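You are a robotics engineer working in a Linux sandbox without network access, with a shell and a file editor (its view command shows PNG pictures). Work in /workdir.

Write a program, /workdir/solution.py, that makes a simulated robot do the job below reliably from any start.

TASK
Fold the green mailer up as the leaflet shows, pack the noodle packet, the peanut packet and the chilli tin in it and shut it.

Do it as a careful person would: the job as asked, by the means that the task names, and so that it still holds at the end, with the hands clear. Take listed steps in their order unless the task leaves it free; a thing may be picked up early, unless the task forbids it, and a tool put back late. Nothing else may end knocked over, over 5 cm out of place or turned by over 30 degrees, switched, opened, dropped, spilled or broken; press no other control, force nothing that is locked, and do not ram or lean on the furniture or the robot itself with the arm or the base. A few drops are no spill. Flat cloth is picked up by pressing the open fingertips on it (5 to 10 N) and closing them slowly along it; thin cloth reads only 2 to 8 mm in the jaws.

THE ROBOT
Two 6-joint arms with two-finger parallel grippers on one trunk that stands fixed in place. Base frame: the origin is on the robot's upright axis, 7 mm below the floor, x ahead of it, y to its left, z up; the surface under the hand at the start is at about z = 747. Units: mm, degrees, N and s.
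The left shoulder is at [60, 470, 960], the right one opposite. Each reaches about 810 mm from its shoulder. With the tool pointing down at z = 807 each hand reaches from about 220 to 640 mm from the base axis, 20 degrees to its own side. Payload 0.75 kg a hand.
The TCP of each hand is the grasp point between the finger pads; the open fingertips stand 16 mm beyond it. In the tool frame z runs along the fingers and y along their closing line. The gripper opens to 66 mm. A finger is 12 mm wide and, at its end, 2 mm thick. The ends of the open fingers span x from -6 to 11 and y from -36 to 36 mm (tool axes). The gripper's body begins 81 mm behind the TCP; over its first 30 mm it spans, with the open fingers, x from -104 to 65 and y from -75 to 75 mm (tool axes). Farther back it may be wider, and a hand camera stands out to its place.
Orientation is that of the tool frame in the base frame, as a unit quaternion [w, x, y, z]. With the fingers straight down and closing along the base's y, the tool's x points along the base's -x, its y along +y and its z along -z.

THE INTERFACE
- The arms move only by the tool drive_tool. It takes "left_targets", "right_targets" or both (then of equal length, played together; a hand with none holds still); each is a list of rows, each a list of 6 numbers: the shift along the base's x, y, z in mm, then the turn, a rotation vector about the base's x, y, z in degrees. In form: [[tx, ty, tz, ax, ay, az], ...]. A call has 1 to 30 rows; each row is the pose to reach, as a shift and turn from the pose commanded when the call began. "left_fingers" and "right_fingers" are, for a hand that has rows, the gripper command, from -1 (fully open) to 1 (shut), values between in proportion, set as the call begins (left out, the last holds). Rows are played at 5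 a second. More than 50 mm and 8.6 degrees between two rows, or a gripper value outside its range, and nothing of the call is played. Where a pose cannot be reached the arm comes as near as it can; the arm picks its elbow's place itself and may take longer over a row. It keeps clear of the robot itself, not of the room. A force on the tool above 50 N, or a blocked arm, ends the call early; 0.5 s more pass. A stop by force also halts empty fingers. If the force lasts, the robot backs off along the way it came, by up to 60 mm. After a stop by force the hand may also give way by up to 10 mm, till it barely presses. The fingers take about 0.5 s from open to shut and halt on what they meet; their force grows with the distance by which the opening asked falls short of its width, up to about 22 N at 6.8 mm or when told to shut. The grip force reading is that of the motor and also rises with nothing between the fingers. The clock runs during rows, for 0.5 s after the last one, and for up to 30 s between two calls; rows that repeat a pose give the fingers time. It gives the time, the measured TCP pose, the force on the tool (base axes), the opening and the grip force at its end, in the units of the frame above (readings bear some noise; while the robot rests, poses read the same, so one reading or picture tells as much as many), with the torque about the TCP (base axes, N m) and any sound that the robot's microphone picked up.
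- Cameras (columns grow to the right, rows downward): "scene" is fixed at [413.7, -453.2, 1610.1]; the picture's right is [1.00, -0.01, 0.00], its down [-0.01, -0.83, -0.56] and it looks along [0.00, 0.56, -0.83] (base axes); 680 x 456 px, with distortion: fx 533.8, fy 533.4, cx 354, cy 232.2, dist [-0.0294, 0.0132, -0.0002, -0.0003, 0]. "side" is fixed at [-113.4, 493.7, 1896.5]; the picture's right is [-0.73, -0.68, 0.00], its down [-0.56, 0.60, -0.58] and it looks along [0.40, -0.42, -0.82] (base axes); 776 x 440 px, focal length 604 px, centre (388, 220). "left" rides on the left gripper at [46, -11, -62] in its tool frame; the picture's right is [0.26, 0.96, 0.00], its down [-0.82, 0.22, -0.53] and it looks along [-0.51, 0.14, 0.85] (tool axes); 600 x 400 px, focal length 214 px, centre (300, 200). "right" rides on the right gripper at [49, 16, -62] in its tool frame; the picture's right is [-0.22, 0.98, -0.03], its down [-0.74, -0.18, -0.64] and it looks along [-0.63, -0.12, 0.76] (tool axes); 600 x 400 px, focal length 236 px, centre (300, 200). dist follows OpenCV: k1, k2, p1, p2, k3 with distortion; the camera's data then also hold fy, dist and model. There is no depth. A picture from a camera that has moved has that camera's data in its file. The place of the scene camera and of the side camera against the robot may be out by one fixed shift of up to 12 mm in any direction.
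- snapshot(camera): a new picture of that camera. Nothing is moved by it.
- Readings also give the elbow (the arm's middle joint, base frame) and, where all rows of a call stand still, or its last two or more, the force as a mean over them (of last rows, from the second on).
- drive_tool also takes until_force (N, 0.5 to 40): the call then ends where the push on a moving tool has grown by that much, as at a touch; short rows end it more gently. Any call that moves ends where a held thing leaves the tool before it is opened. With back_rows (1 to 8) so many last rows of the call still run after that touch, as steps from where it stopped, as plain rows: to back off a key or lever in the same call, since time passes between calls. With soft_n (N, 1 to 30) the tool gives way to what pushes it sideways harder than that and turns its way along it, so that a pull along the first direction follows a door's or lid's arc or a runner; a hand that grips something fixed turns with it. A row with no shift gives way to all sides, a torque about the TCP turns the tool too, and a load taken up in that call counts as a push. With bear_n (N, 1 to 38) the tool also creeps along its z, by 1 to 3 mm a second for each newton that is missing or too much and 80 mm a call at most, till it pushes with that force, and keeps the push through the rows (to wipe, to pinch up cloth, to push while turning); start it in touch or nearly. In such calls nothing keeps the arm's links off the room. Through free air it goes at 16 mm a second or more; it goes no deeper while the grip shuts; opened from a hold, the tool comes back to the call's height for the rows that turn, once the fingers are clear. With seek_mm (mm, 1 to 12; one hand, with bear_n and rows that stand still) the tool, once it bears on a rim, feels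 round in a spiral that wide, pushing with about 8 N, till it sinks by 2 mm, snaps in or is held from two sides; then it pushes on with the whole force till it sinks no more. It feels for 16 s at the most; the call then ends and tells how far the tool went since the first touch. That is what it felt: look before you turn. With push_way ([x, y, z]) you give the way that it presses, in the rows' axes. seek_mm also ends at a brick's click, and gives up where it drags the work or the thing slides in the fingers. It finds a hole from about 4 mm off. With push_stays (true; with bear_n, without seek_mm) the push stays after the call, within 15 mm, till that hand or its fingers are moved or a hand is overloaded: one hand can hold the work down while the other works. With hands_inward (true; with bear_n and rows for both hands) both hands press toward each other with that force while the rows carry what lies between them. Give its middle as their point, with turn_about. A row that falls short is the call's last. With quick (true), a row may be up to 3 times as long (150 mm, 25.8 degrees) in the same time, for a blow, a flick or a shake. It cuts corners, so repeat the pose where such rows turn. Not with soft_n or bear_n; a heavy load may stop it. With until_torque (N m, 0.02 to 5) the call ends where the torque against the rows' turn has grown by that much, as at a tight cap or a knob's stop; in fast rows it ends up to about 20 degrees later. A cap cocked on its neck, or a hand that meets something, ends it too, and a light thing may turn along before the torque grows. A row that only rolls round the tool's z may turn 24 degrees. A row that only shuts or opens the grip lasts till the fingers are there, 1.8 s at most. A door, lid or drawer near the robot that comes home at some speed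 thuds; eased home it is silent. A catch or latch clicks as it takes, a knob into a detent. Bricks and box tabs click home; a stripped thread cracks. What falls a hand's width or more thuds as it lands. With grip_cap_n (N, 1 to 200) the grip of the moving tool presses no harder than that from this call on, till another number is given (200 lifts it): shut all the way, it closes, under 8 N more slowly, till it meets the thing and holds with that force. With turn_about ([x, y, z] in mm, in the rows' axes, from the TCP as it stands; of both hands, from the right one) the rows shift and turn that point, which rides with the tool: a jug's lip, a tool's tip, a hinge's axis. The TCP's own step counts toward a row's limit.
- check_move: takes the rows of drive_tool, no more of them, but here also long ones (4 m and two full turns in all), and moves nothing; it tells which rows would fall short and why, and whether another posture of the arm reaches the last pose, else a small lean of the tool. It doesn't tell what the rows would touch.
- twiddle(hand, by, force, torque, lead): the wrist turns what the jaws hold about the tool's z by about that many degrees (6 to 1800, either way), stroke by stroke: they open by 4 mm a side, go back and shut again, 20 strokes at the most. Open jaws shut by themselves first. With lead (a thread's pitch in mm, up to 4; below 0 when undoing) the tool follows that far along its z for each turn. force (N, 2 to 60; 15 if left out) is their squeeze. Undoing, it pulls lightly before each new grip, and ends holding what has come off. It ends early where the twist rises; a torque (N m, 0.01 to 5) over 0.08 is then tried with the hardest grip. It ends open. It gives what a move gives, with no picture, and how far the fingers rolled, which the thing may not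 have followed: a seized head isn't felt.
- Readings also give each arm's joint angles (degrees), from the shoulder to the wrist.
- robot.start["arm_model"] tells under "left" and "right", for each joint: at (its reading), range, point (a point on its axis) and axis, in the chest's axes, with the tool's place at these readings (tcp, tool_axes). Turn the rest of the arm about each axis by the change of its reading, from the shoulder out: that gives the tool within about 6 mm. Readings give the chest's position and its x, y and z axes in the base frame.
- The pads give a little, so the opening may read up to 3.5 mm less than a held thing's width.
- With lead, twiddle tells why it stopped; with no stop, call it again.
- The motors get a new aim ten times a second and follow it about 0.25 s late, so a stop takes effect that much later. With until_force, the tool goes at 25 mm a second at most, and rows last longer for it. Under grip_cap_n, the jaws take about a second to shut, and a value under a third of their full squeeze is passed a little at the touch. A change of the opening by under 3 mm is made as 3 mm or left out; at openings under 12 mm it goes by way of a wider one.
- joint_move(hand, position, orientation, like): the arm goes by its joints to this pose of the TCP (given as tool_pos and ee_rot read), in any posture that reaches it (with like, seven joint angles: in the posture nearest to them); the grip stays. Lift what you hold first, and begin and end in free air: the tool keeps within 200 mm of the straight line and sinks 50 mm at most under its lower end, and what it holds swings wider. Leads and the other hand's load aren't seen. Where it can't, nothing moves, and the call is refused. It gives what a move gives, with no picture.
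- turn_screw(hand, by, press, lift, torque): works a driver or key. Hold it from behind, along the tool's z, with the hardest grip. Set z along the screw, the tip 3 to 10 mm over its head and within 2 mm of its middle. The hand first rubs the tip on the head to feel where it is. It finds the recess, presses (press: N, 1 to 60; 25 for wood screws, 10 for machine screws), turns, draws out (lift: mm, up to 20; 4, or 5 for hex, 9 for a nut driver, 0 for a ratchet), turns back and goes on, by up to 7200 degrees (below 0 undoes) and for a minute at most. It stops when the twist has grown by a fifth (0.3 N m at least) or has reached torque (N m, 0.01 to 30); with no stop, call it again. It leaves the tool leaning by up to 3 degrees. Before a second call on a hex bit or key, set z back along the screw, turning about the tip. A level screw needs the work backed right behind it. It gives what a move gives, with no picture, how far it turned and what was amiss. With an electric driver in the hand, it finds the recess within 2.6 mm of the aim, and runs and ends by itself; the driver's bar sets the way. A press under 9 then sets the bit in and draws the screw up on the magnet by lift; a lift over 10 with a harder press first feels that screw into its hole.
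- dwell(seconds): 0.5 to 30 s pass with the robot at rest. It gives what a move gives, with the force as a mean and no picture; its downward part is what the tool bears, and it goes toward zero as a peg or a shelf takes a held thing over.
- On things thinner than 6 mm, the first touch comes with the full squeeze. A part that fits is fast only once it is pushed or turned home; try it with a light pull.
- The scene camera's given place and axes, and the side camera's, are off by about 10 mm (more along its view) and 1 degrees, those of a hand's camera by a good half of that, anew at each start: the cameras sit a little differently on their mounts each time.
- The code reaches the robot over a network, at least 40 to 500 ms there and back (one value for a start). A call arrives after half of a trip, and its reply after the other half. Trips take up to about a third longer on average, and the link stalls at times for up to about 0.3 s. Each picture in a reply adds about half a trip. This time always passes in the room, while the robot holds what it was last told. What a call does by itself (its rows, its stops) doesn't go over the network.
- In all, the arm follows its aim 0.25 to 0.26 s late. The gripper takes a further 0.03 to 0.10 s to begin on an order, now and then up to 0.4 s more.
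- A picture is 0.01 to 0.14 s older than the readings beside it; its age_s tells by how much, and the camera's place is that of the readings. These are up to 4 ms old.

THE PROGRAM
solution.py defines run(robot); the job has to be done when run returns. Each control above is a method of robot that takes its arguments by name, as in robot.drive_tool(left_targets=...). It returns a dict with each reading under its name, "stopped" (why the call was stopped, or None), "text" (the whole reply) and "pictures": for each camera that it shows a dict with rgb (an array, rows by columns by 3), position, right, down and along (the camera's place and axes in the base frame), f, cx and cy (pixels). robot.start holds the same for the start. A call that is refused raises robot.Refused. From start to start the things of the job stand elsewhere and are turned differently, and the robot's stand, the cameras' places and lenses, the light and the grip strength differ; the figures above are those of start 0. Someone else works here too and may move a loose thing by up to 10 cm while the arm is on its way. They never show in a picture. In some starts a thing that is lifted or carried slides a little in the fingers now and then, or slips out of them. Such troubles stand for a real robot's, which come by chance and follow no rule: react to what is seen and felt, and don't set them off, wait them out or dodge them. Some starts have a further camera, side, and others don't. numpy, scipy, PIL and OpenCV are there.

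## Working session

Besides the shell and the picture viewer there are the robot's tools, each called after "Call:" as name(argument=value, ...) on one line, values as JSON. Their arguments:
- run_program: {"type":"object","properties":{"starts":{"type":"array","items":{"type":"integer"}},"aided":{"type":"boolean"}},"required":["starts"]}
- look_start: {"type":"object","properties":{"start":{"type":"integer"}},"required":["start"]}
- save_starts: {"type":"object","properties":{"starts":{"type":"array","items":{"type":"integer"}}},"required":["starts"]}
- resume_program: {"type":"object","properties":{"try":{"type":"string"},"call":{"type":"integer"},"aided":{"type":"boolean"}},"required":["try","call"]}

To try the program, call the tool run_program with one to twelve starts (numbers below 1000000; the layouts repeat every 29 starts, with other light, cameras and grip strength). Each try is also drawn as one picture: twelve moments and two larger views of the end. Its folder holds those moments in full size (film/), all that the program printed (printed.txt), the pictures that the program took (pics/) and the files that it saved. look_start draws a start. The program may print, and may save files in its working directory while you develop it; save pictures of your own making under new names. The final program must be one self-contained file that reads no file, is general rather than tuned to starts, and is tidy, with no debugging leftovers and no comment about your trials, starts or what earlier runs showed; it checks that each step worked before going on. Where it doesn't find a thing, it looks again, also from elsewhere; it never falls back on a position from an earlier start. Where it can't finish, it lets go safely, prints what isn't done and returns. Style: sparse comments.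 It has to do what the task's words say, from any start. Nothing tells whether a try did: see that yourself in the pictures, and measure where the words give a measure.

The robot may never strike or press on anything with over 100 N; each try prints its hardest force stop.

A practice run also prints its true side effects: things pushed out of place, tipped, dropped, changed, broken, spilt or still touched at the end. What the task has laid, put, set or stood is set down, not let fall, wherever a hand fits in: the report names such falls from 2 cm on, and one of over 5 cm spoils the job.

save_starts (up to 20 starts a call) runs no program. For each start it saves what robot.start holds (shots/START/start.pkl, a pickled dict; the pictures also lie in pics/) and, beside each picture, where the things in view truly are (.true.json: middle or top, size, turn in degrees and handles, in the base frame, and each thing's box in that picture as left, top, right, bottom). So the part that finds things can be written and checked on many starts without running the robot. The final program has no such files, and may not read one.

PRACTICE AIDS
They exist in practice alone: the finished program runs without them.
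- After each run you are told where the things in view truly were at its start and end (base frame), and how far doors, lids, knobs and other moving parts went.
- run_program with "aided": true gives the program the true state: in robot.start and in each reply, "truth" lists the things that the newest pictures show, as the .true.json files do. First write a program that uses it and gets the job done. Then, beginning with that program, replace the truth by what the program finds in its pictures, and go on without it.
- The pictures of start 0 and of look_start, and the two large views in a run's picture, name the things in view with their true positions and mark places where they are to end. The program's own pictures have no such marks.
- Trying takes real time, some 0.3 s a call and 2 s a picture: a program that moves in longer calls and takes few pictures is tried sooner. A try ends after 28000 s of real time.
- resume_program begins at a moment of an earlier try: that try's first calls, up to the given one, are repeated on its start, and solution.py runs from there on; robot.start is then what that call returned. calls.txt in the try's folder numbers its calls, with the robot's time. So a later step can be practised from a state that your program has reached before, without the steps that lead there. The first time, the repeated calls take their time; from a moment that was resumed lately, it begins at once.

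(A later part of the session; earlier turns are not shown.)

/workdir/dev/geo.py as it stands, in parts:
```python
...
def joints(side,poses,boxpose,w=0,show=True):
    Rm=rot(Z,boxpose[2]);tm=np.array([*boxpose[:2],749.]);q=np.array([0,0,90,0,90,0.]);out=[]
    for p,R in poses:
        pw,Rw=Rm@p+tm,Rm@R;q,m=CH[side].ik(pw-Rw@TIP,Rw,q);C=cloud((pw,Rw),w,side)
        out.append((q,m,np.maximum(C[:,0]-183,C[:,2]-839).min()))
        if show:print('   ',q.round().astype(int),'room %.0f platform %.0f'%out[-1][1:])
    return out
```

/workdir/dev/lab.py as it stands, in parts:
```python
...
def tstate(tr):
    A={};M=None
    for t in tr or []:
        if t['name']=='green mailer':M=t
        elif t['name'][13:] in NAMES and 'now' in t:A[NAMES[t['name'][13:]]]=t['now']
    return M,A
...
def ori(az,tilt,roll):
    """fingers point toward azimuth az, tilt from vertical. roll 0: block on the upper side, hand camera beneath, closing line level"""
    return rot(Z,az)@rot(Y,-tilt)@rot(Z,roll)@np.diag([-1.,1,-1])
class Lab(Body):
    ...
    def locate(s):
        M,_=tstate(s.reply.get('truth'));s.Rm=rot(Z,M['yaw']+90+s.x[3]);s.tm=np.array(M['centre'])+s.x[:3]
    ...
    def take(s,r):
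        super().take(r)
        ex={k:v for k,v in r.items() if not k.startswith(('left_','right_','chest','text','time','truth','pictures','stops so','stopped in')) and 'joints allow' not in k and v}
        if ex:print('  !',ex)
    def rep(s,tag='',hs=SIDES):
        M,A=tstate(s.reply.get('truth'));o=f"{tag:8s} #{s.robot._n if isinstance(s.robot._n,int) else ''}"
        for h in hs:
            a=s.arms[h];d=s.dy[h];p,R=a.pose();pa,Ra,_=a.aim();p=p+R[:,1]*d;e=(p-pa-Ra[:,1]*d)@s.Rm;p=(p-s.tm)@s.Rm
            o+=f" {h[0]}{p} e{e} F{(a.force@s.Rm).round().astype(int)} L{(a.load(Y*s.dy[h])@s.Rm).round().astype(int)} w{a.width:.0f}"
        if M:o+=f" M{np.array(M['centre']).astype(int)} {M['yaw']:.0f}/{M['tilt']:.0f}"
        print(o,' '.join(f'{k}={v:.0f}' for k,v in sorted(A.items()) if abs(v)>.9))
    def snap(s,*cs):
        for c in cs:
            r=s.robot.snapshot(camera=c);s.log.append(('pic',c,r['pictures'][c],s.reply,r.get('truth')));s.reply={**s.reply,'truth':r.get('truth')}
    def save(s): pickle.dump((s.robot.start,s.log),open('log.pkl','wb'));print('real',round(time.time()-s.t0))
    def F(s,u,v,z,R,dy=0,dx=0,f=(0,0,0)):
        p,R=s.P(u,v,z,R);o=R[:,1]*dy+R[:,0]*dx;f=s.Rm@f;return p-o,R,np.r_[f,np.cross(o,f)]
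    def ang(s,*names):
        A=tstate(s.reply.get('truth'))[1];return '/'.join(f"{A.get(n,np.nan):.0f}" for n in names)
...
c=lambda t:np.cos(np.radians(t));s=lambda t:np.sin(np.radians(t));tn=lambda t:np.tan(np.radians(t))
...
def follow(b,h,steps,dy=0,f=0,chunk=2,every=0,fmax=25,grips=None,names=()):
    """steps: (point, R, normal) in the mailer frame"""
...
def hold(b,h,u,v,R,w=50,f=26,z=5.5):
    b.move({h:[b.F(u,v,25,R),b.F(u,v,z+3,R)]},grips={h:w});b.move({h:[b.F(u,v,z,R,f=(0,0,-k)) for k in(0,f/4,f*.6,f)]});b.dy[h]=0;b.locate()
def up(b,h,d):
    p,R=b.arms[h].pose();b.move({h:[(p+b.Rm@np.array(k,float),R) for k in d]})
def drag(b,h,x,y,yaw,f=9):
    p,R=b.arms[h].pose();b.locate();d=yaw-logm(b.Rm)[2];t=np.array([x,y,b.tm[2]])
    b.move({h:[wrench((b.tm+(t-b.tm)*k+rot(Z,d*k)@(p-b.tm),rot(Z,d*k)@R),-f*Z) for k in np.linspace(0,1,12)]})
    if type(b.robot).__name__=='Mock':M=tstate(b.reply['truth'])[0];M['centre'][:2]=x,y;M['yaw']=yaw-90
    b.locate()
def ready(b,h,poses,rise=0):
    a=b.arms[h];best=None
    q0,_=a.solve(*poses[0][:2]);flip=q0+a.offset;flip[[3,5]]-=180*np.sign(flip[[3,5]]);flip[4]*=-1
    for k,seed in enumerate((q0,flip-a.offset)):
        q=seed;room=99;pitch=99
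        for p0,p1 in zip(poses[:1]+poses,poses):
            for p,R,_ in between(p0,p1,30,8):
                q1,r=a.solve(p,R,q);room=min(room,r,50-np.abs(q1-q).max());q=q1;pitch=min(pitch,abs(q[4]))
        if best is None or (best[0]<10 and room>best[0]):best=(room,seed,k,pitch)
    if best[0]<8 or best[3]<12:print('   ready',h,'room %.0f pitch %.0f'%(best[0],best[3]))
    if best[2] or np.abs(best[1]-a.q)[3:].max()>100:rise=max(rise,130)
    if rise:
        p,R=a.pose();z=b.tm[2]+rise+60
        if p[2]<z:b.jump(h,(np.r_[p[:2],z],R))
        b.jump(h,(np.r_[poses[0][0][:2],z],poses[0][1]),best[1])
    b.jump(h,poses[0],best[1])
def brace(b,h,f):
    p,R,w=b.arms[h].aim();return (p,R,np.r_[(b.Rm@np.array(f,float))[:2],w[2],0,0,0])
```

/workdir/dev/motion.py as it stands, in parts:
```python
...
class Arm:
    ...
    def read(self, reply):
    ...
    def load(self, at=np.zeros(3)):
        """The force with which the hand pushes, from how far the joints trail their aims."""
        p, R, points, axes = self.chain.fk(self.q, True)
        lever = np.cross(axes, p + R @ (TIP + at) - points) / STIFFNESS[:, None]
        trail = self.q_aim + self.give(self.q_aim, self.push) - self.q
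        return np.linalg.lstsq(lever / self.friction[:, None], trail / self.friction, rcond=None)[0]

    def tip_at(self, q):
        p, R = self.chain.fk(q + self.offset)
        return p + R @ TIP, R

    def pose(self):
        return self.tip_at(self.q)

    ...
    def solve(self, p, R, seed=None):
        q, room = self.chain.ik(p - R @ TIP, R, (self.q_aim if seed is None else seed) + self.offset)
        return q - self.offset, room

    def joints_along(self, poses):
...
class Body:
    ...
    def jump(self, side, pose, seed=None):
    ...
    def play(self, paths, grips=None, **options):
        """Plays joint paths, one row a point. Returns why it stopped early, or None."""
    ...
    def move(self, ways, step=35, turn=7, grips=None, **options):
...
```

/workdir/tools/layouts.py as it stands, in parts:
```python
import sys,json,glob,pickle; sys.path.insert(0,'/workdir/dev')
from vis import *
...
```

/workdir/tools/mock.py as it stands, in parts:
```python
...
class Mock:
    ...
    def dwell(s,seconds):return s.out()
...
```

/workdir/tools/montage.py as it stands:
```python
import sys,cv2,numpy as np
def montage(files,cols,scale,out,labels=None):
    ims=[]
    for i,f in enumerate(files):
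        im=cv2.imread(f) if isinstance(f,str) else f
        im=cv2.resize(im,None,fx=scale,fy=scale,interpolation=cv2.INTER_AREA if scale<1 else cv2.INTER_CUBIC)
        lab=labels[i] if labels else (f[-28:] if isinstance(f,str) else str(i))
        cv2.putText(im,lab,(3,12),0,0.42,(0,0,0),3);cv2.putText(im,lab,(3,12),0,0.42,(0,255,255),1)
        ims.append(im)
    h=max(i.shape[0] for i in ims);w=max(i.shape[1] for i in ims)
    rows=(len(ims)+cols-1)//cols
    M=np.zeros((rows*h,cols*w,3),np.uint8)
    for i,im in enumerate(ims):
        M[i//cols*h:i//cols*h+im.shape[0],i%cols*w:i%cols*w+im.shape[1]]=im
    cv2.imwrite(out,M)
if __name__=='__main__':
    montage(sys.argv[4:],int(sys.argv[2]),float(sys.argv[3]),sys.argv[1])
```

View /workdir/view/a.png

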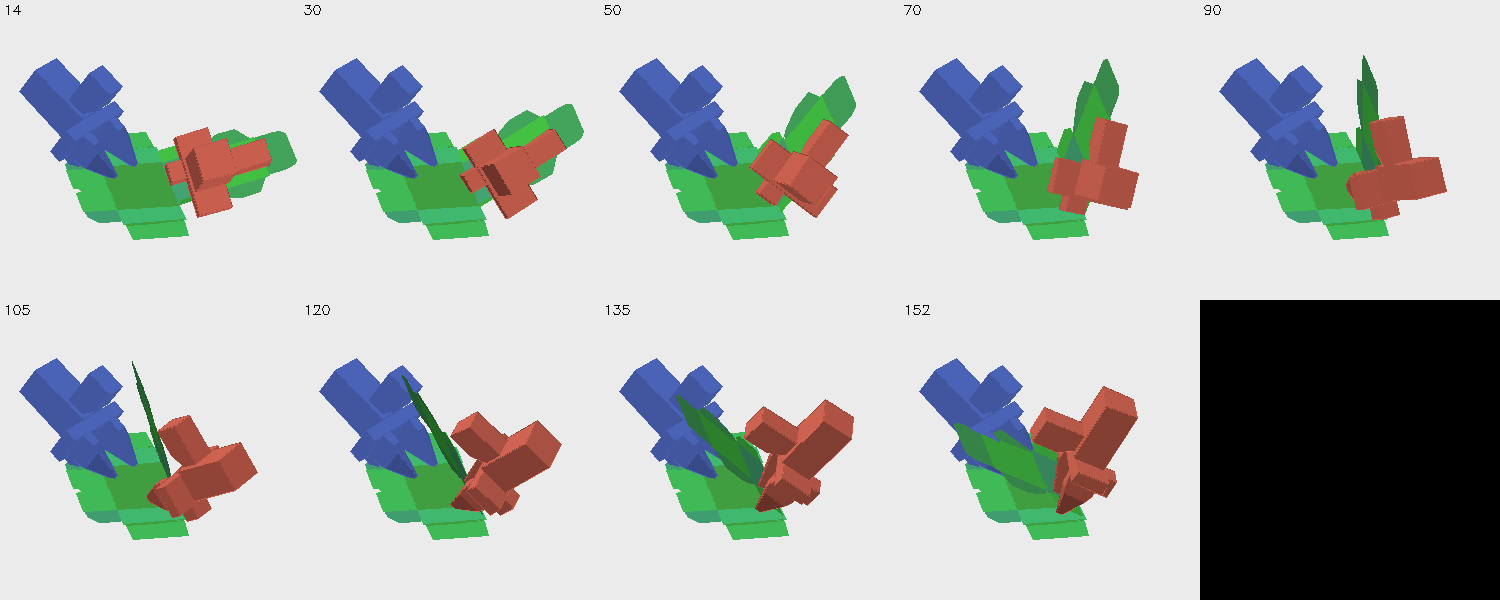

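```bash
cd /workdir && cat >> dev/lab.py <<'EOF'
def mark(b,name):
    pickle.dump({h:(a.q_cmd,a.q_aim,a.push,a.lead) for h,a in b.arms.items()},open(f'mark_{name}.pkl','wb'));print('MARK',name,b.robot._n)
def resume(b,run,name):
    import glob
    for h,v in pickle.load(open(glob.glob(f'/workdir/runs/{run}*/mark_{name}.pkl')[0],'rb')).items():
        a=b.arms[h];a.q_cmd,a.q_aim,a.push,a.lead=v
        if type(b.robot).__name__=='Mock':b.robot.q[h]=v[0].copy();b.robot.qr[h]=v[1].copy();a.q=v[1].copy()
EOF
cat >> dev/steps.py <<'EOF'
def rehold(b,h,u,v,R,w=66,f=20):
    up(b,h,[(0,0,15)]);hold(b,h,u,v,R,w,f)
def low(b,u,v,z,az,tilt=50,f=(0,0,0)):return b.F(u,v,z,ori(az,tilt,-90),-33,f=f)
def free_strip(b):
    a=b.arms['right'];E=-224.6;b.dy['right']=-33
    def L(z,d,N=0,D=0,t=25):return low(b,0,E+d,z,90,t,(0,N,-D))
    b.move({'right':[L(6,-6),L(0,-5),L(-1.3,-5,0,1),L(-1.3,-5,0,3)]},step=8,grips={'right':66})
    b.play({'right':a.joints_along([L(-1.3,-3,2,3),L(-1.3,-1,4,3),L(-1.3,0,6,3),L(-1.3,0,7,3),L(-1.3,0,7,3),L(-1.3,0,6,1),L(6,0,5),L(16,1,5),L(26,2.6,5),L(30,0,0),L(30,-10,0)])});b.rep('freed',['right']);b.locate()
def scoop(b,u):
    b.move({'right':[low(b,u,-236,20,90),low(b,u,-233,0,90)]},step=15)
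    b.move({'right':[low(b,u,-232,-.5,90,f=(0,0,-3)),low(b,u,-214,-.5,90,f=(0,3,-2)),low(b,u,-208,12,90)]},step=4);b.rep('under',['right'])
EOF
cat > solution.py <<'EOF'
import sys; sys.path.insert(0,'/workdir/dev')
from steps import *
def run(robot):
    b=Lab(robot);P=b.P;F=b.F;a=b.arms['right'];l=b.arms['left'];R=['right']
    H=ori(-80,43,0)
    b.jump('left',F(15,20,50,H));hold(b,'left',15,20,H,66,9);drag(b,'left',405,-100,5)
    rehold(b,'left',0,68,H,50)
    ready(b,'right',[low(b,0,-240,40,90,25),low(b,0,-230,0,90)]);b.snap('right')
    free_strip(b);scoop(b,-20)
    b.move({'right':[low(b,-20,-190,50,90)]+[low(b,-20,-190,50,90)]*10+[low(b,-20,-208,8,90)]},step=15);b.rep('set',R)
    rehold(b,'left',0,125,H);mark(b,'door')
    for w in((-35,-205,14,45),(-42,-128,14,45),(-92,-112,14,45),(-102,-70,12,35),(-102,-40,4,30)):
        b.move({'right':[low(b,*w)]},step=10);b.rep('slide',R)
    b.snap('right');rehold(b,'left',5,68,H,50)
    def fw(t,r=46,f=0):return low(b,-56.5-r*c(t)-1.6*s(t),-40,r*s(t)-1.6*c(t),30,45,f=(f*s(t),0,f*c(t)))
    b.move({'right':[fw(t) for t in range(10,91,10)]+[fw(90)]*15});b.rep('f90',R)
    b.move({'right':[fw(t) for t in range(80,29,-10)]});b.rep('frest',R)
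    rehold(b,'left',0,165,H)
    follow(b,'right',[(np.array([-56.5-46*c(t)-1.6*s(t),-40,46*s(t)-1.6*c(t)]),ori(30,45,-90),np.array([s(t),0,c(t)])) for t in list(range(40,151,10))+[150]*4],-33,0,names=['front'])
    b.take(robot.dwell(seconds=4));b.rep('f150',R);b.snap('scene')
    b.move({'right':[fw(t) for t in range(140,59,-10)]});b.rep('frest',R);mark(b,'front')
    b.move({'right':[low(b,-110,-60,90,30,45),low(b,-80,-240,90,80),low(b,20,-240,40,90)]});b.locate();scoop(b,20)
    for w in((35,-205,14,135),(42,-128,14,135),(80,-122,12,110),(84,-118,4,95)):
        b.move({'right':[low(b,*w)]},step=10);b.rep('slide',R)
    b.snap('right');mark(b,'back')
    b.save()
EOF
./mk
```

```text
Traceback (most recent call last):
  File "/workdir/tools/mock.py", line 35, in <module>
    with contextlib.redirect_stdout(io.StringIO()): runpy.run_path('/workdir/solution.py')['run'](m)
                                                    ~~~~~~~~~~~~~~~~~~~~~~~~~~~~~~~~~~~~~~~~~~~~~^^^
  File "/workdir/dev/motion.py", line 86, in joints_along
    raise Stuck(f"the {self.side} hand does not reach {np.round(p)}")
motion.Stuck: the right hand does not reach [ 334. -196.  788.]
```

```bash
cd /workdir && cat > /tmp/g1.py <<'EOF'
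import sys; sys.path.insert(0,'/workdir/dev')
from steps import *
from geo import *
def lo(u,v,z,az,tilt=50):R=ori(az,tilt,-90);return (np.array([u,v,z],float)+R[:,1]*33,R)
P=[lo(0,-230,0,90,25),lo(0,-230,0,90),lo(-35,-205,14,70),lo(-35,-205,14,45),lo(-42,-128,14,45),lo(-92,-112,14,45),lo(-102,-70,12,35),lo(-102,-40,4,30),lo(-56,-40,46,30,45),lo(-16,-40,23,30,45)]
joints('right',P,(400,-100,5));print();joints('right',P,(350,-210,15))
EOF
python3 /tmp/g1.py
```

```text
    [ 12  28 114  39  41 -24] room 42 platform 173
    [  0  35 114  63  59 -53] room 35 platform 177
    [  5  25 134  90  46 -62] room 44 platform 125
    [ 12  21 144 132  39 -76] room 34 platform 69
    [ 30  22 141 153  35 -80] room 22 platform 62
    [ 39  20 149 167  39 -87] room 8 platform 34
    [  55   22  144 -161   37  -96] room 14 platform 11
    [  62   26  138 -144   36 -102] room 31 platform 4
    [  53   18  130 -132   17 -124] room 43 platform 54
    [  48   26  124 -144   16 -115] room 31 platform 76

    [ -3  27 116  32  49 -42] room 43 platform 159
    [-14  38 107  45  72 -59] room 32 platform 169
    [-17  27 129  61  59 -62] room 43 platform 120
    [-17  22 142  89  48 -69] room 36 platform 74
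    [  0  20 149 111  45 -77] room 29 platform 58
    [  1  18 160 119  49 -87] room 18 platform 20
    [ 24  19 165 155  54 -92] room 13 platform -14
    [ 41  22 164 177  56 -90] room -2 platform -27
    [ 36   6 154 164  25 -82] room 11 platform 20
    [ 32  16 146 160  28 -81] room 15 platform 57
```

```bash
cd /workdir && python3 - <<'EOF'
s=open('solution.py').read()
s=s.replace("low(b,0,-230,0,90)]);b.snap","low(b,0,-230,0,90),low(b,-35,-205,14,45),low(b,-102,-40,4,45)]);b.snap")
s=s.replace("(-102,-70,12,35),(-102,-40,4,30)","(-102,-70,12,45,45),(-102,-40,4,45,45)").replace(",30,45",",45,45").replace("ori(30,45","ori(45,45")
s=s.replace("b.move({'right':[low(b,-110,-60,90,45,45),low(b,-80,-240,90,80),low(b,20,-240,40,90)]});b.locate();","b.move({'right':[low(b,-110,-60,90,45,45),low(b,-80,-240,90,80)]});ready(b,'right',[low(b,20,-240,40,90),low(b,35,-205,14,135),low(b,42,-128,14,135),low(b,84,-118,4,95)]);b.locate();")
open('solution.py','w').write(s)
EOF
./mk
```

```text
Traceback (most recent call last):
  File "/workdir/tools/mock.py", line 35, in <module>
    with contextlib.redirect_stdout(io.StringIO()): runpy.run_path('/workdir/solution.py')['run'](m)
                                                    ~~~~~~~~~~~~~~~~~~~~~~~~~~~~~~~~~~~~~~~~~~~~~^^^
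  File "/workdir/dev/motion.py", line 124, in jump
    raise Stuck(f"the {side} hand does not reach {np.round(pose[0])}")
motion.Stuck: the right hand does not reach [ 423. -313.  939.]
```

```bash
cd /workdir && python3 - <<'EOF'
s=open('dev/lab.py').read()
s=s.replace("""    if best[2] or np.abs(best[1]-a.q)[3:].max()>100:rise=max(rise,130)
    if rise:""","""    if best[2] or np.abs(best[1]-a.q)[3:].max()>120:
        sg=1 if h=='left' else -1;qp,_=a.solve(np.array([350,440*sg,900.]),ori(0,0,0))
        for q in(a.q_aim,best[1]):
            q=np.r_[qp[:3],q[3:]];b.jump(h,a.tip_at(q),q)
    elif rise:""")
open('dev/lab.py','w').write(s)
EOF
./mk
```

```text
FAST 44 right [ 50.   2. 141.   8.  -9.  85.] [ 40.  -0. 144. -44. -15. 127.]
ok 53
```

Call:
run_program(starts=[0], aided=true)

```text
start 0: the program ran to its end; ended at 89 s after 53 calls; force stops 0; side effects: kit box left roll is still touched; kit box left inner is still touched; picture: runs/025_start0/film.png
truly, at the start (base frame, mm): green mailer middle [368.0, -96.0, 749.0], turned -99.0 degrees; noodle packet middle [299.0, 245.0, 764.0], turned 94.0 degrees; green mailer inside top [372.0, -96.0, 750.0], turned -99.0 degrees; peanut packet middle [365.0, 238.0, 764.0], turned 97.0 degrees; chilli tin middle [504.0, 223.0, 764.0], turned 102.0 degrees; small goods board middle [394.0, 239.0, 751.0], turned -87.0 degrees; green mailer front wall middle [282.0, -81.0, 749.0], turned to 0.0 degrees (shut 90.0, open 0.0); green mailer left front ear middle [302.0, 32.0, 749.0], turned to -0.0 degrees (shut 90.0, open 0.0); green mailer left inner wall middle [400.0, 96.0, 749.0], turned to 0.0 degrees (shut 90.0, open 0.0); green mailer left outer wall middle [389.0, 28.0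, 749.0], turned to -0.0 degrees (shut 90.0, open 0.0); green mailer left wall top middle [394.0, 62.0, 749.0], turned to 0.0 degrees (shut 90.0, open 0.0); green mailer right front ear middle [264.0, -195.0, 749.0], turned to -0.0 degrees (shut 90.0, open 0.0); green mailer right outer wall middle [348.0, -219.0, 749.0], turned to -0.0 degrees (shut 90.0, open 0.0); green mailer back wall middle [455.0, -110.0, 749.0], turned to -0.0 degrees (shut 90.0, open 0.0); green mailer left back ear middle [472.0, 3.0, 749.0], turned to 0.0 degrees (shut 90.0, open 0.0); green mailer right wall top middle [342.0, -253.0, 749.0], turned to 0.0 degrees (shut 90.0, open 0.0)
truly, at the end (base frame, mm): green mailer middle [388.0, -89.0, 749.0], turned -85.0 degrees; noodle packet middle [299.0, 245.0, 764.0], turned 94.0 degrees; green mailer inside top [392.0, -89.0, 750.0], turned -85.0 degrees; peanut packet middle [365.0, 238.0, 764.0], turned 97.0 degrees; chilli tin middle [504.0, 223.0, 764.0], turned 102.0 degrees; green mailer left wall top middle [376.0, 70.0, 749.0], turned to -0.2 degrees (shut 90.0, open 0.0); green mailer left inner wall middle [373.0, 104.0, 749.0], turned to 0.3 degrees (shut 90.0, open 0.0); green mailer right back ear middle [484.0, -197.0, 749.0], turned to 0.0 degrees (shut 90.0, open 0.0); green mailer left outer wall middle [378.0, 36.0, 749.0], turned to -0.0 degrees (shut 90.0, open 0.0); green mailer right outer wall middle [398.0, -214.0, 749.0], turned to -0.0 degrees (shut 90.0, open 0.0); green mailer right lid wing middle [571.0, -180.0, 749.0], turned to 0.0 degrees (shut 90.0, open 0.0); green mailer left back ear middle [465.0, 32.0, 749.0], turned to 0.0 degrees (shut 90.0, open 0.0); green mailer right wall top middle [401.0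, -248.0, 749.0], turned to 0.6 degrees (shut 90.0, open 0.0); green mailer left front ear middle [293.0, 19.0, 749.0], turned to 0.0 degrees (shut 90.0, open 0.0); green mailer back wall middle [476.0, -82.0, 749.0], turned to 0.0 degrees (shut 90.0, open 0.0); green mailer right inner wall middle [403.0, -283.0, 750.0], turned to 0.7 degrees (shut 90.0, open 0.0)
truly, parts that move: green mailer front wall turns from 90 (shut) to 0 (open) degrees: 0 at the start, 0 to 0 on the way, 0 at the end; green mailer left front ear turns from 90 (shut) to 0 (open) degrees: -0 at the start, -0 to -0 on the way, 0 at the end; green mailer left inner wall turns from 90 (shut) to 0 (open) degrees: 0 at the start, 0 to 0.3 on the way, 0.3 at the end; green mailer left outer wall turns from 90 (shut) to 0 (open) degrees: -0 at the start, -0 to -0 on the way, -0 at the end; green mailer left wall top turns from 90 (shut) to 0 (open) degrees: 0 at the start, -0.2 to 0.3 on the way, -0.2 at the end; green mailer right front ear turns from 90 (shut) to 0 (open) degrees: -0 at the start, -0 to -0 on the way, 0 at the end; green mailer right outer wall turns from 90 (shut) to 0 (open) degrees: -0 at the start, -0 to 1.9 on the way, -0 at the end; green mailer back wall turns from 90 (shut) to 0 (open) degrees: -0 at the start, -0 to -0 on the way, 0 at the end
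freed    #14 r[  -0.6 -234.7   30.5] e[-0.6 -0.1  0.5] F[ 6  2 -5] L[1 1 1] w66 M[395 -98 749] -86/0 
under    #16 r[ -15.3 -227.2    9.6] e[  4.6 -19.3  -2.4] F[  4 -13  -5] L[ 2 11 -1] w66 M[396 -98 749] -86/0 innerR=4 topR=4
set      #17 r[ -20.3 -207.3    8.1] e[-0.3  0.7  0.1] F[-5  0  4] L[ 2  1 -3] w66 M[396 -98 749] -86/0 
MARK door 20
slide    #21 r[ -34.8 -204.5   15. ] e[0.2 0.5 1. ] F[ 4 -1 -6] L[ 12   5 -15] w66 M[392 -95 749] -86/0 
slide    #22 r[ -42.5 -128.    13.6] e[-0.5  0.  -0.4] F[-3 -3  4] L[-2 -1  0] w66 M[392 -95 749] -86/0 
slide    #23 r[ -91.3 -112.3   15.2] e[ 0.7 -0.3  1.2] F[ 3  1 -6] L[ 2  2 -4] w66 M[392 -95 749] -86/0 
slide    #24 r[-102.1  -68.9   11.5] e[-0.1  1.1 -0.5] F[-3 -4  3] L[-3 -4  1] w66 M[392 -95 749] -86/0 
slide    #25 r[-101.8  -41.2    4. ] e[ 0.2 -1.2 -0. ] F[-4 -7  5] L[-2 -2 -2] w66 M[392 -95 749] -86/0 
f90      #30 r[-58.2 -40.4  45. ] e[-0.2 -0.4 -1. ] F[-6 -3  2] L[-3 -2  2] w66 M[391 -93 749] -85/0 
frest    #31 r[-97.5 -40.5  20.6] e[-0.4 -0.5 -1. ] F[1 1 4] L[0 0 1] w66 M[391 -93 749] -85/0 
   0:-0N-1 0:-0N-1 0:0N+0 0:-0N-0 0:-0N-0 0:0N+0 0:-1N-1 0:1N+1
f150     #43 r[-17.  -39.4  25.7] e[0.4 0.6 1.3] F[-1 -1 -5] L[ 2  2 -2] w66 M[387 -90 749] -86/0 
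frest    #45 r[-80.5 -40.6  38.9] e[ 0.3 -0.6 -0.1] F[2 0 2] L[0 0 1] w66 M[387 -90 749] -86/0 
MARK front 45
under    #49 r[  23.  -225.8    9.8] e[  3.  -17.8  -2.2] F[  5 -10  -5] L[3 9 0] w66 M[388 -89 749] -85/0 innerR=3 outerR=2 topR=3
slide    #50 r[  34.5 -204.8   14.9] e[-0.5  0.1  1. ] F[-8  0  3] L[-1 -1  0] w66 M[388 -89 749] -85/0 
slide    #51 r[  42.2 -127.1   14.3] e[0.2 0.9 0.3] F[-10  -2   3] L[0 0 0] w66 M[388 -89 749] -85/0 
slide    #52 r[  79.1 -121.4   10.5] e[-1.   0.5 -1.4] F[10  2 -5] L[ 1  1 -2] w66 M[388 -89 749] -85/0 
slide    #53 r[  84.1 -118.1    3.5] e[ 0.  -0.1 -0.4] F[10  1 -5] L[ 1  1 -1] w66 M[388 -89 749] -85/0 
MARK back 54
real 150
```

```bash
cd /workdir && cp solution.py /tmp/chain1.py && cat > solution.py <<'EOF'
import sys; sys.path.insert(0,'/workdir/dev')
from steps import *
def run(robot):
    b=Lab(robot);P=b.P;F=b.F;a=b.arms['right'];l=b.arms['left']
    H=ori(-80,43,0)
    b.jump('left',F(15,20,50,H));hold(b,'left',15,20,H,66,9);drag(b,'left',405,-100,5)
    rehold(b,'left',20,20,H,66,24)
    dy=-33;b.dy['right']=dy
    def arc(h,dr,N=0,D=0):
        t=np.degrees(np.arcsin(h/52.3));e=-V*c(t)+Z*s(t)
        return F(*(np.r_[75,-90,0]+(52.3+dr)*e),ori(90,tilt,-90),dy,f=-N*e-D*Z)
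    def at():
        p,R=a.pose();q=(p+R[:,1]*dy-b.tm)@b.Rm-np.r_[75,-90,0];A=tstate(b.reply.get('truth'))[1];z=52.3*s(A['bearR'])+18*s(A['back'])
        return f"[{np.hypot(q[1],q[2])-52.3:.1f} {q[2]-z:.1f}]{A['bearR']:.1f}"
    def go(L):b.play({'right':a.joints_along([arc(*x) for x in L])});print('|',at(),end=' ')
    def wait(t):b.take(robot.dwell(seconds=t));print(at(),end=' ')
    tilt=50;ready(b,'right',[arc(30,15),arc(0,5)]);b.snap('right')
    for tilt,N in((50,4),(50,9),(25,4),(25,9),(5,6)):
        b.locate();print(tilt,N,end=' ');z=2*s(tilt)-1.8
        b.move({'right':[arc(10,6),arc(1,4),arc(z,4,0,1),arc(z,4,0,3)]},step=8,grips={'right':66})
        go([(z,2,2,3),(z,0,2+N/2,3),(z,0,2+N,3),(z,0,2+N,3)]);b.snap('right')
        go([(z,0,N,1),(2,0,N),(4,0,N)]);wait(2);wait(4);b.snap('right')
        go([(7,0,N),(10,0,N)]);wait(2);go([(13,0,N),(17,0,N)]);wait(2);print()
        b.move({'right':[arc(17,10),arc(25,10),arc(25,-10),arc(3,-10,0,4),arc(15,-10)]},step=12)
    b.save()
EOF

```

```text
(no output)
```

Call:
run_program(starts=[0], aided=true)

```text
start 0: the program ran to its end; ended at 118 s after 69 calls; force stops 0; side effects: kit box is still touched; picture: runs/026_start0/film.png
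truly, at the start (base frame, mm): green mailer middle [368.0, -96.0, 749.0], turned -99.0 degrees; noodle packet middle [299.0, 245.0, 764.0], turned 94.0 degrees; green mailer inside top [372.0, -96.0, 750.0], turned -99.0 degrees; peanut packet middle [365.0, 238.0, 764.0], turned 97.0 degrees; chilli tin middle [504.0, 223.0, 764.0], turned 102.0 degrees; small goods board middle [394.0, 239.0, 751.0], turned -87.0 degrees; green mailer front wall middle [282.0, -81.0, 749.0], turned to 0.0 degrees (shut 90.0, open 0.0); green mailer left front ear middle [302.0, 32.0, 749.0], turned to -0.0 degrees (shut 90.0, open 0.0); green mailer left inner wall middle [400.0, 96.0, 749.0], turned to 0.0 degrees (shut 90.0, open 0.0); green mailer left outer wall middle [389.0, 28.0, 749.0], turned to -0.0 degrees (shut 90.0, open 0.0); green mailer left wall top middle [394.0, 62.0, 749.0], turned to 0.0 degrees (shut 90.0, open 0.0); green mailer right front ear middle [264.0, -195.0, 749.0], turned to -0.0 degrees (shut 90.0, open 0.0); green mailer right outer wall middle [348.0, -219.0, 749.0], turned to -0.0 degrees (shut 90.0, open 0.0); green mailer back wall middle [455.0, -110.0, 749.0], turned to -0.0 degrees (shut 90.0, open 0.0); green mailer left back ear middle [472.0, 3.0, 749.0], turned to 0.0 degrees (shut 90.0, open 0.0); green mailer right wall top middle [342.0, -253.0, 749.0], turned to 0.0 degrees (shut 90.0, open 0.0)
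truly, at the end (base frame, mm): green mailer middle [398.0, -100.0, 749.0], turned -85.0 degrees; noodle packet middle [299.0, 245.0, 764.0], turned 94.0 degrees; green mailer inside top [402.0, -99.0, 750.0], turned -85.0 degrees; peanut packet middle [365.0, 238.0, 764.0], turned 97.0 degrees; chilli tin middle [504.0, 223.0, 764.0], turned 102.0 degrees; green mailer right back ear middle [495.0, -206.0, 753.0], turned to 10.3 degrees (shut 90.0, open 0.0); green mailer back wall middle [486.0, -92.0, 749.0], turned to 0.0 degrees (shut 90.0, open 0.0); green mailer right outer wall middle [409.0, -224.0, 749.0], turned to 0.0 degrees (shut 90.0, open 0.0); green mailer left outer wall middle [387.0, 25.0, 749.0], turned to 0.0 degrees (shut 90.0, open 0.0); green mailer right lid wing middle [582.0, -189.0, 749.0], turned to 0.0 degrees (shut 90.0, open 0.0); green mailer right wall top middle [412.0, -259.0, 749.0], turned to -0.0 degrees (shut 90.0, open 0.0); green mailer left back ear middle [474.0, 23.0, 749.0], turned to 0.0 degrees (shut 90.0, open 0.0); green mailer front wall middle [311.0, -107.0, 749.0], turned to 0.0 degrees (shut 90.0, open 0.0); green mailer right inner wall middle [415.0, -293.0, 749.0], turned to -0.0 degrees (shut 90.0, open 0.0); green mailer left wall top middle [384.0, 60.0, 749.0], turned to 0.0 degrees (shut 90.0, open 0.0); green mailer left front ear middle [302.0, 7.0, 749.0], turned to 0.0 degrees (shut 90.0, open 0.0)
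truly, parts that move: green mailer front wall turns from 90 (shut) to 0 (open) degrees: 0 at the start, 0 to 0 on the way, 0 at the end; green mailer left front ear turns from 90 (shut) to 0 (open) degrees: -0 at the start, -0 to -0 on the way, 0 at the end; green mailer left inner wall turns from 90 (shut) to 0 (open) degrees: 0 at the start, 0 to 0 on the way, -0 at the end; green mailer left outer wall turns from 90 (shut) to 0 (open) degrees: -0 at the start, -0 to -0 on the way, 0 at the end; green mailer left wall top turns from 90 (shut) to 0 (open) degrees: 0 at the start, 0 to 0 on the way, 0 at the end; green mailer right front ear turns from 90 (shut) to 0 (open) degrees: -0 at the start, -0 to -0 on the way, 0 at the end; green mailer right outer wall turns from 90 (shut) to 0 (open) degrees: -0 at the start, -0 to 0.1 on the way, 0 at the end; green mailer back wall turns from 90 (shut) to 0 (open) degrees: -0 at the start, -0 to -0 on the way, 0 at the end
50 4 | [0.8 -0.1]-0.0 | [-12.1 3.8]0.3 [-13.5 3.8]0.3 [-13.5 3.9]0.3 | [-11.9 9.4]0.3 [-11.9 9.4]0.3 | [-10.2 14.7]0.3 [-10.6 14.8]0.3 
50 9 | [0.0 -0.5]0.3 | [-0.0 -0.3]3.2 [-0.0 -0.2]3.3 [-0.0 -0.2]3.3 | [0.0 -0.2]9.7 [0.0 -0.3]9.8 | [-27.2 14.6]-0.0 [-27.1 14.6]-0.0 
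25 4 | [-0.0 -0.6]-0.0 | [-0.0 -0.7]4.2 [-0.0 -0.7]4.2 [-0.0 -0.6]4.2 | [0.1 -0.6]10.1 [0.1 -0.6]10.2 | [-0.0 -0.7]17.5 [0.0 -0.6]17.6 
25 9 | [-1.2 -3.3]2.9 | [-1.5 -3.5]7.5 [-1.6 -3.5]7.7 [-1.6 -3.5]7.9 | [-1.9 -3.5]13.2 [-2.0 -3.5]13.4 | [-10.2 -12.3]31.1 [-20.2 -20.1]43.4 
5 6 | [-1.2 -10.6]10.2 | [-1.9 -10.3]17.6 [-1.9 -10.3]17.8 [-2.0 -10.4]17.8 | [-3.1 -10.5]24.5 [-3.1 -10.4]24.5 | [-5.5 -11.7]33.7 [-6.8 -12.6]36.1 
real 212
```

```bash
cd /workdir && cat >> dev/steps.py <<'EOF'
OTHER={'left':'right','right':'left'}
def prise(b,h,piv,az,r0,top=28,N=9,tilt=25,roll=-90):
    a=b.arms[h];o=OTHER[h];dy=33*np.sign(roll);b.dy[h]=dy;d=rot(Z,az)@U
    def arc(t,dr,N=0,D=0):
        e=-d*c(t)+Z*s(t)
        return b.F(*(np.r_[piv,-1]+(r0+dr)*e),ori(az,tilt,roll),dy,f=-N*e-D*Z)
    def go(L):b.play({h:a.joints_along([arc(*x) for x in L]),o:b.arms[o].joints_along([brace(b,o,-.4*x[2]*d) for x in L])})
    b.move({h:[arc(10,6),arc(2,4),arc(0,4,0,1),arc(0,4,0,4)]},step=8,grips={h:66})
    go([(0,2,N/3,4),(0,0,N*2/3,4)]+[(0,0,N,D) for D in(4,4,3,2,1,0)]+[(t,0,N) for t in[1,2,4]+list(range(7,top+1,3))]+[(top,0,N*.7)]*10);b.rep('prise',[h])
    go([(top-4,0,N*.5),(top-8,0,N*.2),(top-10,4,0),(top-10,10,0)]);b.rep('let',[h]);b.locate()
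EOF
cat > solution.py <<'EOF'
import sys; sys.path.insert(0,'/workdir/dev')
from steps import *
def run(robot):
    b=Lab(robot);P=b.P;F=b.F;a=b.arms['right'];l=b.arms['left'];R=['right']
    H=ori(-80,43,0)
    b.jump('left',F(15,20,50,H));hold(b,'left',15,20,H,66,9);drag(b,'left',425,-100,10)
    rehold(b,'left',10,60,H,60,22)
    def fw(t,r=48,f=0):return low(b,-56.5-r*c(t)-1.6*s(t),-50,r*s(t)-1.6*c(t),0,32,f=(f*s(t),0,f*c(t)))
    ready(b,'right',[low(b,-130,-50,40,0,25),fw(0),fw(90),fw(150)]);b.snap('right')
    prise(b,'right',(-56.5,-50),0,63)
    b.move({'right':[fw(3,68),fw(3,56),fw(8,52),fw(15)]},step=8);b.rep('scoop',R)
    for t,w in((40,0),(40,1),(40,2),(40,4),(40,8),(80,0),(80,1),(80,2),(80,4),(80,8)):
        b.move({'right':[fw(k) for k in np.linspace(t*.3,t,5)]+[fw(t)]*(5*w)});x=b.ang('front')
        b.move({'right':[fw(k) for k in np.linspace(t,t*.3,5)[1:]]});print(t,w,x,b.ang('front'),end=' | ')
    print();rehold(b,'left',0,165,H)
    follow(b,'right',[(np.array([-56.5-48*c(t)-1.6*s(t),-50,48*s(t)-1.6*c(t)]),ori(0,32,-90),np.array([s(t),0,c(t)])) for t in list(range(40,151,10))+[150]*4],-33,0,names=['front'])
    b.take(robot.dwell(seconds=4));b.rep('f150',R)
    b.move({'right':[fw(t) for t in range(140,59,-10)]});b.rep('frest',R);mark(b,'front')
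    def iw(t,r=50):return low(b,-56.5-r*c(t)+4*s(t),-50,r*s(t)+3.5*c(t),0,-15)
    b.move({'right':[low(b,-90,-50,85,0,20),low(b,-30,-50,85,0,-15),iw(110)]})
    for t,w in((75,2),(60,0),(60,4),(30,0),(30,4),(0,0),(0,4)):
        b.move({'right':[iw(k) for k in np.linspace(100,t,8)]+[iw(t)]*(5*w)});x=b.ang('front')
        b.move({'right':[iw(k) for k in np.linspace(t,100,7)[1:]]});print(t,w,x,b.ang('front'),end=' | ')
    b.save()
EOF
./mk
```

```text
Traceback (most recent call last):
  File "/workdir/tools/mock.py", line 35, in <module>
    with contextlib.redirect_stdout(io.StringIO()): runpy.run_path('/workdir/solution.py')['run'](m)
                                                    ~~~~~~~~~~~~~~~~~~~~~~~~~~~~~~~~~~~~~~~~~~~~~^^^
  File "/workdir/dev/motion.py", line 86, in joints_along
    raise Stuck(f"the {self.side} hand does not reach {np.round(p)}")
motion.Stuck: the right hand does not reach [ 400. -158.  837.]
```

```bash
cd /workdir && python3 - <<'EOF'
s=open('solution.py').read()
s=s.replace("return low(b,-56.5-r*c(t)+4*s(t),-50,r*s(t)+3.5*c(t),0,-15)","return F(-56.5-r*c(t)+5*s(t),-50,r*s(t)+2*c(t),ori(0,0,-90))")
s=s.replace("b.move({'right':[low(b,-90,-50,85,0,20),low(b,-30,-50,85,0,-15),iw(110)]})","b.move({'right':[low(b,-90,-50,95,0,32)]},grips={'right':0});ready(b,'right',[iw(110,100),iw(110),iw(0)]);b.move({'right':[iw(110)]})")
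open('solution.py','w').write(s)
EOF
./mk
```

```text
ok 69
```

Call:
run_program(starts=[0], aided=true)

```text
start 0: the program ran to its end; ended at 161 s after 69 calls; force stops 0; side effects: kit box left roll is still touched; kit box left inner is still touched; picture: runs/027_start0/film.png
truly, at the start (base frame, mm): green mailer middle [368.0, -96.0, 749.0], turned -99.0 degrees; noodle packet middle [299.0, 245.0, 764.0], turned 94.0 degrees; green mailer inside top [372.0, -96.0, 750.0], turned -99.0 degrees; peanut packet middle [365.0, 238.0, 764.0], turned 97.0 degrees; chilli tin middle [504.0, 223.0, 764.0], turned 102.0 degrees; small goods board middle [394.0, 239.0, 751.0], turned -87.0 degrees; green mailer front wall middle [282.0, -81.0, 749.0], turned to 0.0 degrees (shut 90.0, open 0.0); green mailer left front ear middle [302.0, 32.0, 749.0], turned to -0.0 degrees (shut 90.0, open 0.0); green mailer left inner wall middle [400.0, 96.0, 749.0], turned to 0.0 degrees (shut 90.0, open 0.0); green mailer left outer wall middle [389.0, 28.0, 749.0], turned to -0.0 degrees (shut 90.0, open 0.0); green mailer left wall top middle [394.0, 62.0, 749.0], turned to 0.0 degrees (shut 90.0, open 0.0); green mailer right front ear middle [264.0, -195.0, 749.0], turned to -0.0 degrees (shut 90.0, open 0.0); green mailer right outer wall middle [348.0, -219.0, 749.0], turned to -0.0 degrees (shut 90.0, open 0.0); green mailer back wall middle [455.0, -110.0, 749.0], turned to -0.0 degrees (shut 90.0, open 0.0); green mailer left back ear middle [472.0, 3.0, 749.0], turned to 0.0 degrees (shut 90.0, open 0.0); green mailer right wall top middle [342.0, -253.0, 749.0], turned to 0.0 degrees (shut 90.0, open 0.0)
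truly, at the end (base frame, mm): green mailer middle [415.0, -99.0, 749.0], turned -78.0 degrees; noodle packet middle [299.0, 245.0, 764.0], turned 94.0 degrees; green mailer inside top [419.0, -98.0, 750.0], turned -78.0 degrees; peanut packet middle [365.0, 238.0, 764.0], turned 97.0 degrees; chilli tin middle [504.0, 223.0, 764.0], turned 102.0 degrees; green mailer left wall top middle [382.0, 58.0, 749.0], turned to -0.2 degrees (shut 90.0, open 0.0); green mailer left inner wall middle [375.0, 91.0, 749.0], turned to 0.2 degrees (shut 90.0, open 0.0); green mailer left outer wall middle [390.0, 24.0, 749.0], turned to -0.0 degrees (shut 90.0, open 0.0); green mailer front wall middle [330.0, -117.0, 749.0], turned to -0.0 degrees (shut 90.0, open 0.0); green mailer right front ear middle [354.0, -229.0, 749.0], turned to 0.0 degrees (shut 90.0, open 0.0); green mailer left back ear middle [476.0, 32.0, 749.0], turned to 0.0 degrees (shut 90.0, open 0.0); green mailer right outer wall middle [441.0, -221.0, 749.0], turned to 0.1 degrees (shut 90.0, open 0.0); green mailer left front ear middle [307.0, -4.0, 749.0], turned to 0.0 degrees (shut 90.0, open 0.0); green mailer right wall top middle [449.0, -255.0, 749.0], turned to -0.0 degrees (shut 90.0, open 0.0); green mailer back wall middle [502.0, -80.0, 749.0], turned to 0.0 degrees (shut 90.0, open 0.0); green mailer right back ear middle [524.0, -193.0, 749.0], turned to 0.0 degrees (shut 90.0, open 0.0)
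truly, parts that move: green mailer front wall turns from 90 (shut) to 0 (open) degrees: 0 at the start, 0 to 0 on the way, -0 at the end; green mailer left front ear turns from 90 (shut) to 0 (open) degrees: -0 at the start, -0 to -0 on the way, 0 at the end; green mailer left inner wall turns from 90 (shut) to 0 (open) degrees: 0 at the start, 0 to 0.2 on the way, 0.2 at the end; green mailer left outer wall turns from 90 (shut) to 0 (open) degrees: -0 at the start, -0 to -0 on the way, -0 at the end; green mailer left wall top turns from 90 (shut) to 0 (open) degrees: 0 at the start, -0.2 to 0 on the way, -0.2 at the end; green mailer right front ear turns from 90 (shut) to 0 (open) degrees: -0 at the start, -0 to -0 on the way, 0 at the end; green mailer right outer wall turns from 90 (shut) to 0 (open) degrees: -0 at the start, -0 to 0.2 on the way, 0.1 at the end; green mailer back wall turns from 90 (shut) to 0 (open) degrees: -0 at the start, -0 to -0 on the way, 0 at the end
prise    #14 r[-103.3  -56.2   29.7] e[ 8.8 -6.2  1.2] F[ 1  0 -5] L[-1  1  0] w66 M[ 418 -103  749] -79/0 
let      #15 r[-125.6  -50.7   21.6] e[ 0.3 -0.7 -0. ] F[ 5  4 -5] L[-4 -2  0] w66 M[ 418 -103  749] -79/0 
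scoop    #16 r[-102.1  -50.6   11.5] e[ 1.1 -0.6  0.7] F[-2  1 -5] L[2 2 0] w66 M[ 420 -103  749] -78/0 
40 0 0 0 | 40 1 0 0 | 40 2 0 0 | 40 4 0 0 | 40 8 0 0 | 80 0 0 0 | 80 1 0 0 | 80 2 0 0 | 80 4 0 0 | 80 8 0 0 | 
   0:-0N-1 0:-0N-0 0:-0N-0 0:-1N-1 0:-0N-0 0:-0N-0 0:-1N-1 0:-0N-0
f150     #50 r[-14.8 -50.1  25.6] e[ 0.8 -0.1  0.2] F[ 1  0 -4] L[ 3  2 -2] w66 M[416 -99 749] -78/0 
frest    #51 r[-81.4 -50.   41.3] e[0.5 0.  0.5] F[ 6  4 -4] L[-3 -2  4] w66 M[416 -99 749] -78/0 
MARK front 51
75 2 0 0 | 60 0 0 0 | 60 4 0 0 | 30 0 0 0 | 30 4 0 0 | 0 0 0 -0 | 0 4 -0 -0 | real 309
```

```bash
cd /workdir && ls runs/027_start0/film runs/027_start0/pics; sed -n 8,18p runs/027_start0/calls.txt | cut -c1-250; python3 tools/montage.py view/a.png 2 1 runs/026_start0/pics/0{13,17}_right.png $(ls runs/026_start0/pics/*_right.png | sed -n 7,8p) 2>&1 | tail -1; ls runs/026_start0/pics | grep png | tr '\n' ' '
```

```text
runs/027_start0/film:
00_0s.png
01_14s.png
02_28s.png
03_41s.png
04_56s.png
05_68s.png
06_87s.png
07_98s.png
08_111s.png
09_124s.png
10_147s.png
11_161s.png

runs/027_start0/pics:
000_left.json
000_left.png
000_right.json
000_right.png
000_scene.json
000_scene.png
000_side.json
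000_side.png
014_right.json
014_right.png
8 13.6 s joint_move
9 17.1 s joint_move
10 18.9 s joint_move
11 19.0 s snapshot
12 21.2 s drive_tool
13 27.6 s drive_tool
14 28.9 s drive_tool
15 30.9 s drive_tool
16 32.5 s drive_tool
17 33.8 s drive_tool
18 36.4 s drive_tool

000_left.png 000_right.png 000_scene.png 000_side.png 011_right.png 014_right.png 019_right.png 030_right.png 035_right.png 045_right.png 050_right.png 060_right.png 065_right.png 075_right.png 080_right.png 
```

```bash
cd /workdir && cp solution.py /tmp/crease.py && cat > solution.py <<'EOF'
import sys; sys.path.insert(0,'/workdir/dev')
from steps import *
def run(robot):
    b=Lab(robot);P=b.P;F=b.F;a=b.arms['right'];l=b.arms['left'];R=['right']
    H=ori(-80,43,0)
    b.jump('left',F(15,20,50,H));hold(b,'left',15,20,H,66,9);drag(b,'left',425,-100,10)
    rehold(b,'left',10,60,H,60,22);b.rep('hold',['left'])
    def fw(t,r=48,f=0):return low(b,-56.5-r*c(t)-1.6*s(t),-50,r*s(t)-1.6*c(t),0,32,f=(f*s(t),0,f*c(t)))
    ready(b,'right',[low(b,-130,-50,40,0,25),fw(0),fw(90),fw(150)]);b.snap('right');print(a.q)
    h='right';o='left';dy=b.dy[h]=-33;d=U;N=9
    def arc(t,dr,N=0,D=0):
        e=-d*c(t)+Z*s(t)
        return b.F(*(np.r_[-56.5,-50,-1]+(63+dr)*e),ori(0,25,-90),dy,f=-N*e-D*Z)
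    def go(L):b.play({h:a.joints_along([arc(*x) for x in L]),o:b.arms[o].joints_along([brace(b,o,-.4*x[2]*d) for x in L])});b.rep(str(L[-1]),R)
    b.move({h:[arc(10,6),arc(2,4),arc(0,4,0,1),arc(0,4,0,4)]},step=8,grips={h:66});b.rep('touch',R);b.snap('right')
    go([(0,2,N/3,4),(0,0,N*2/3,4),(0,0,N,4)]);b.snap('right')
    for D in(2,0):go([(0,0,N,D)])
    b.snap('right')
    for t in(1,2,4):go([(t,0,N)])
    b.snap('right');b.save()
EOF
```

```text
(no output)
```

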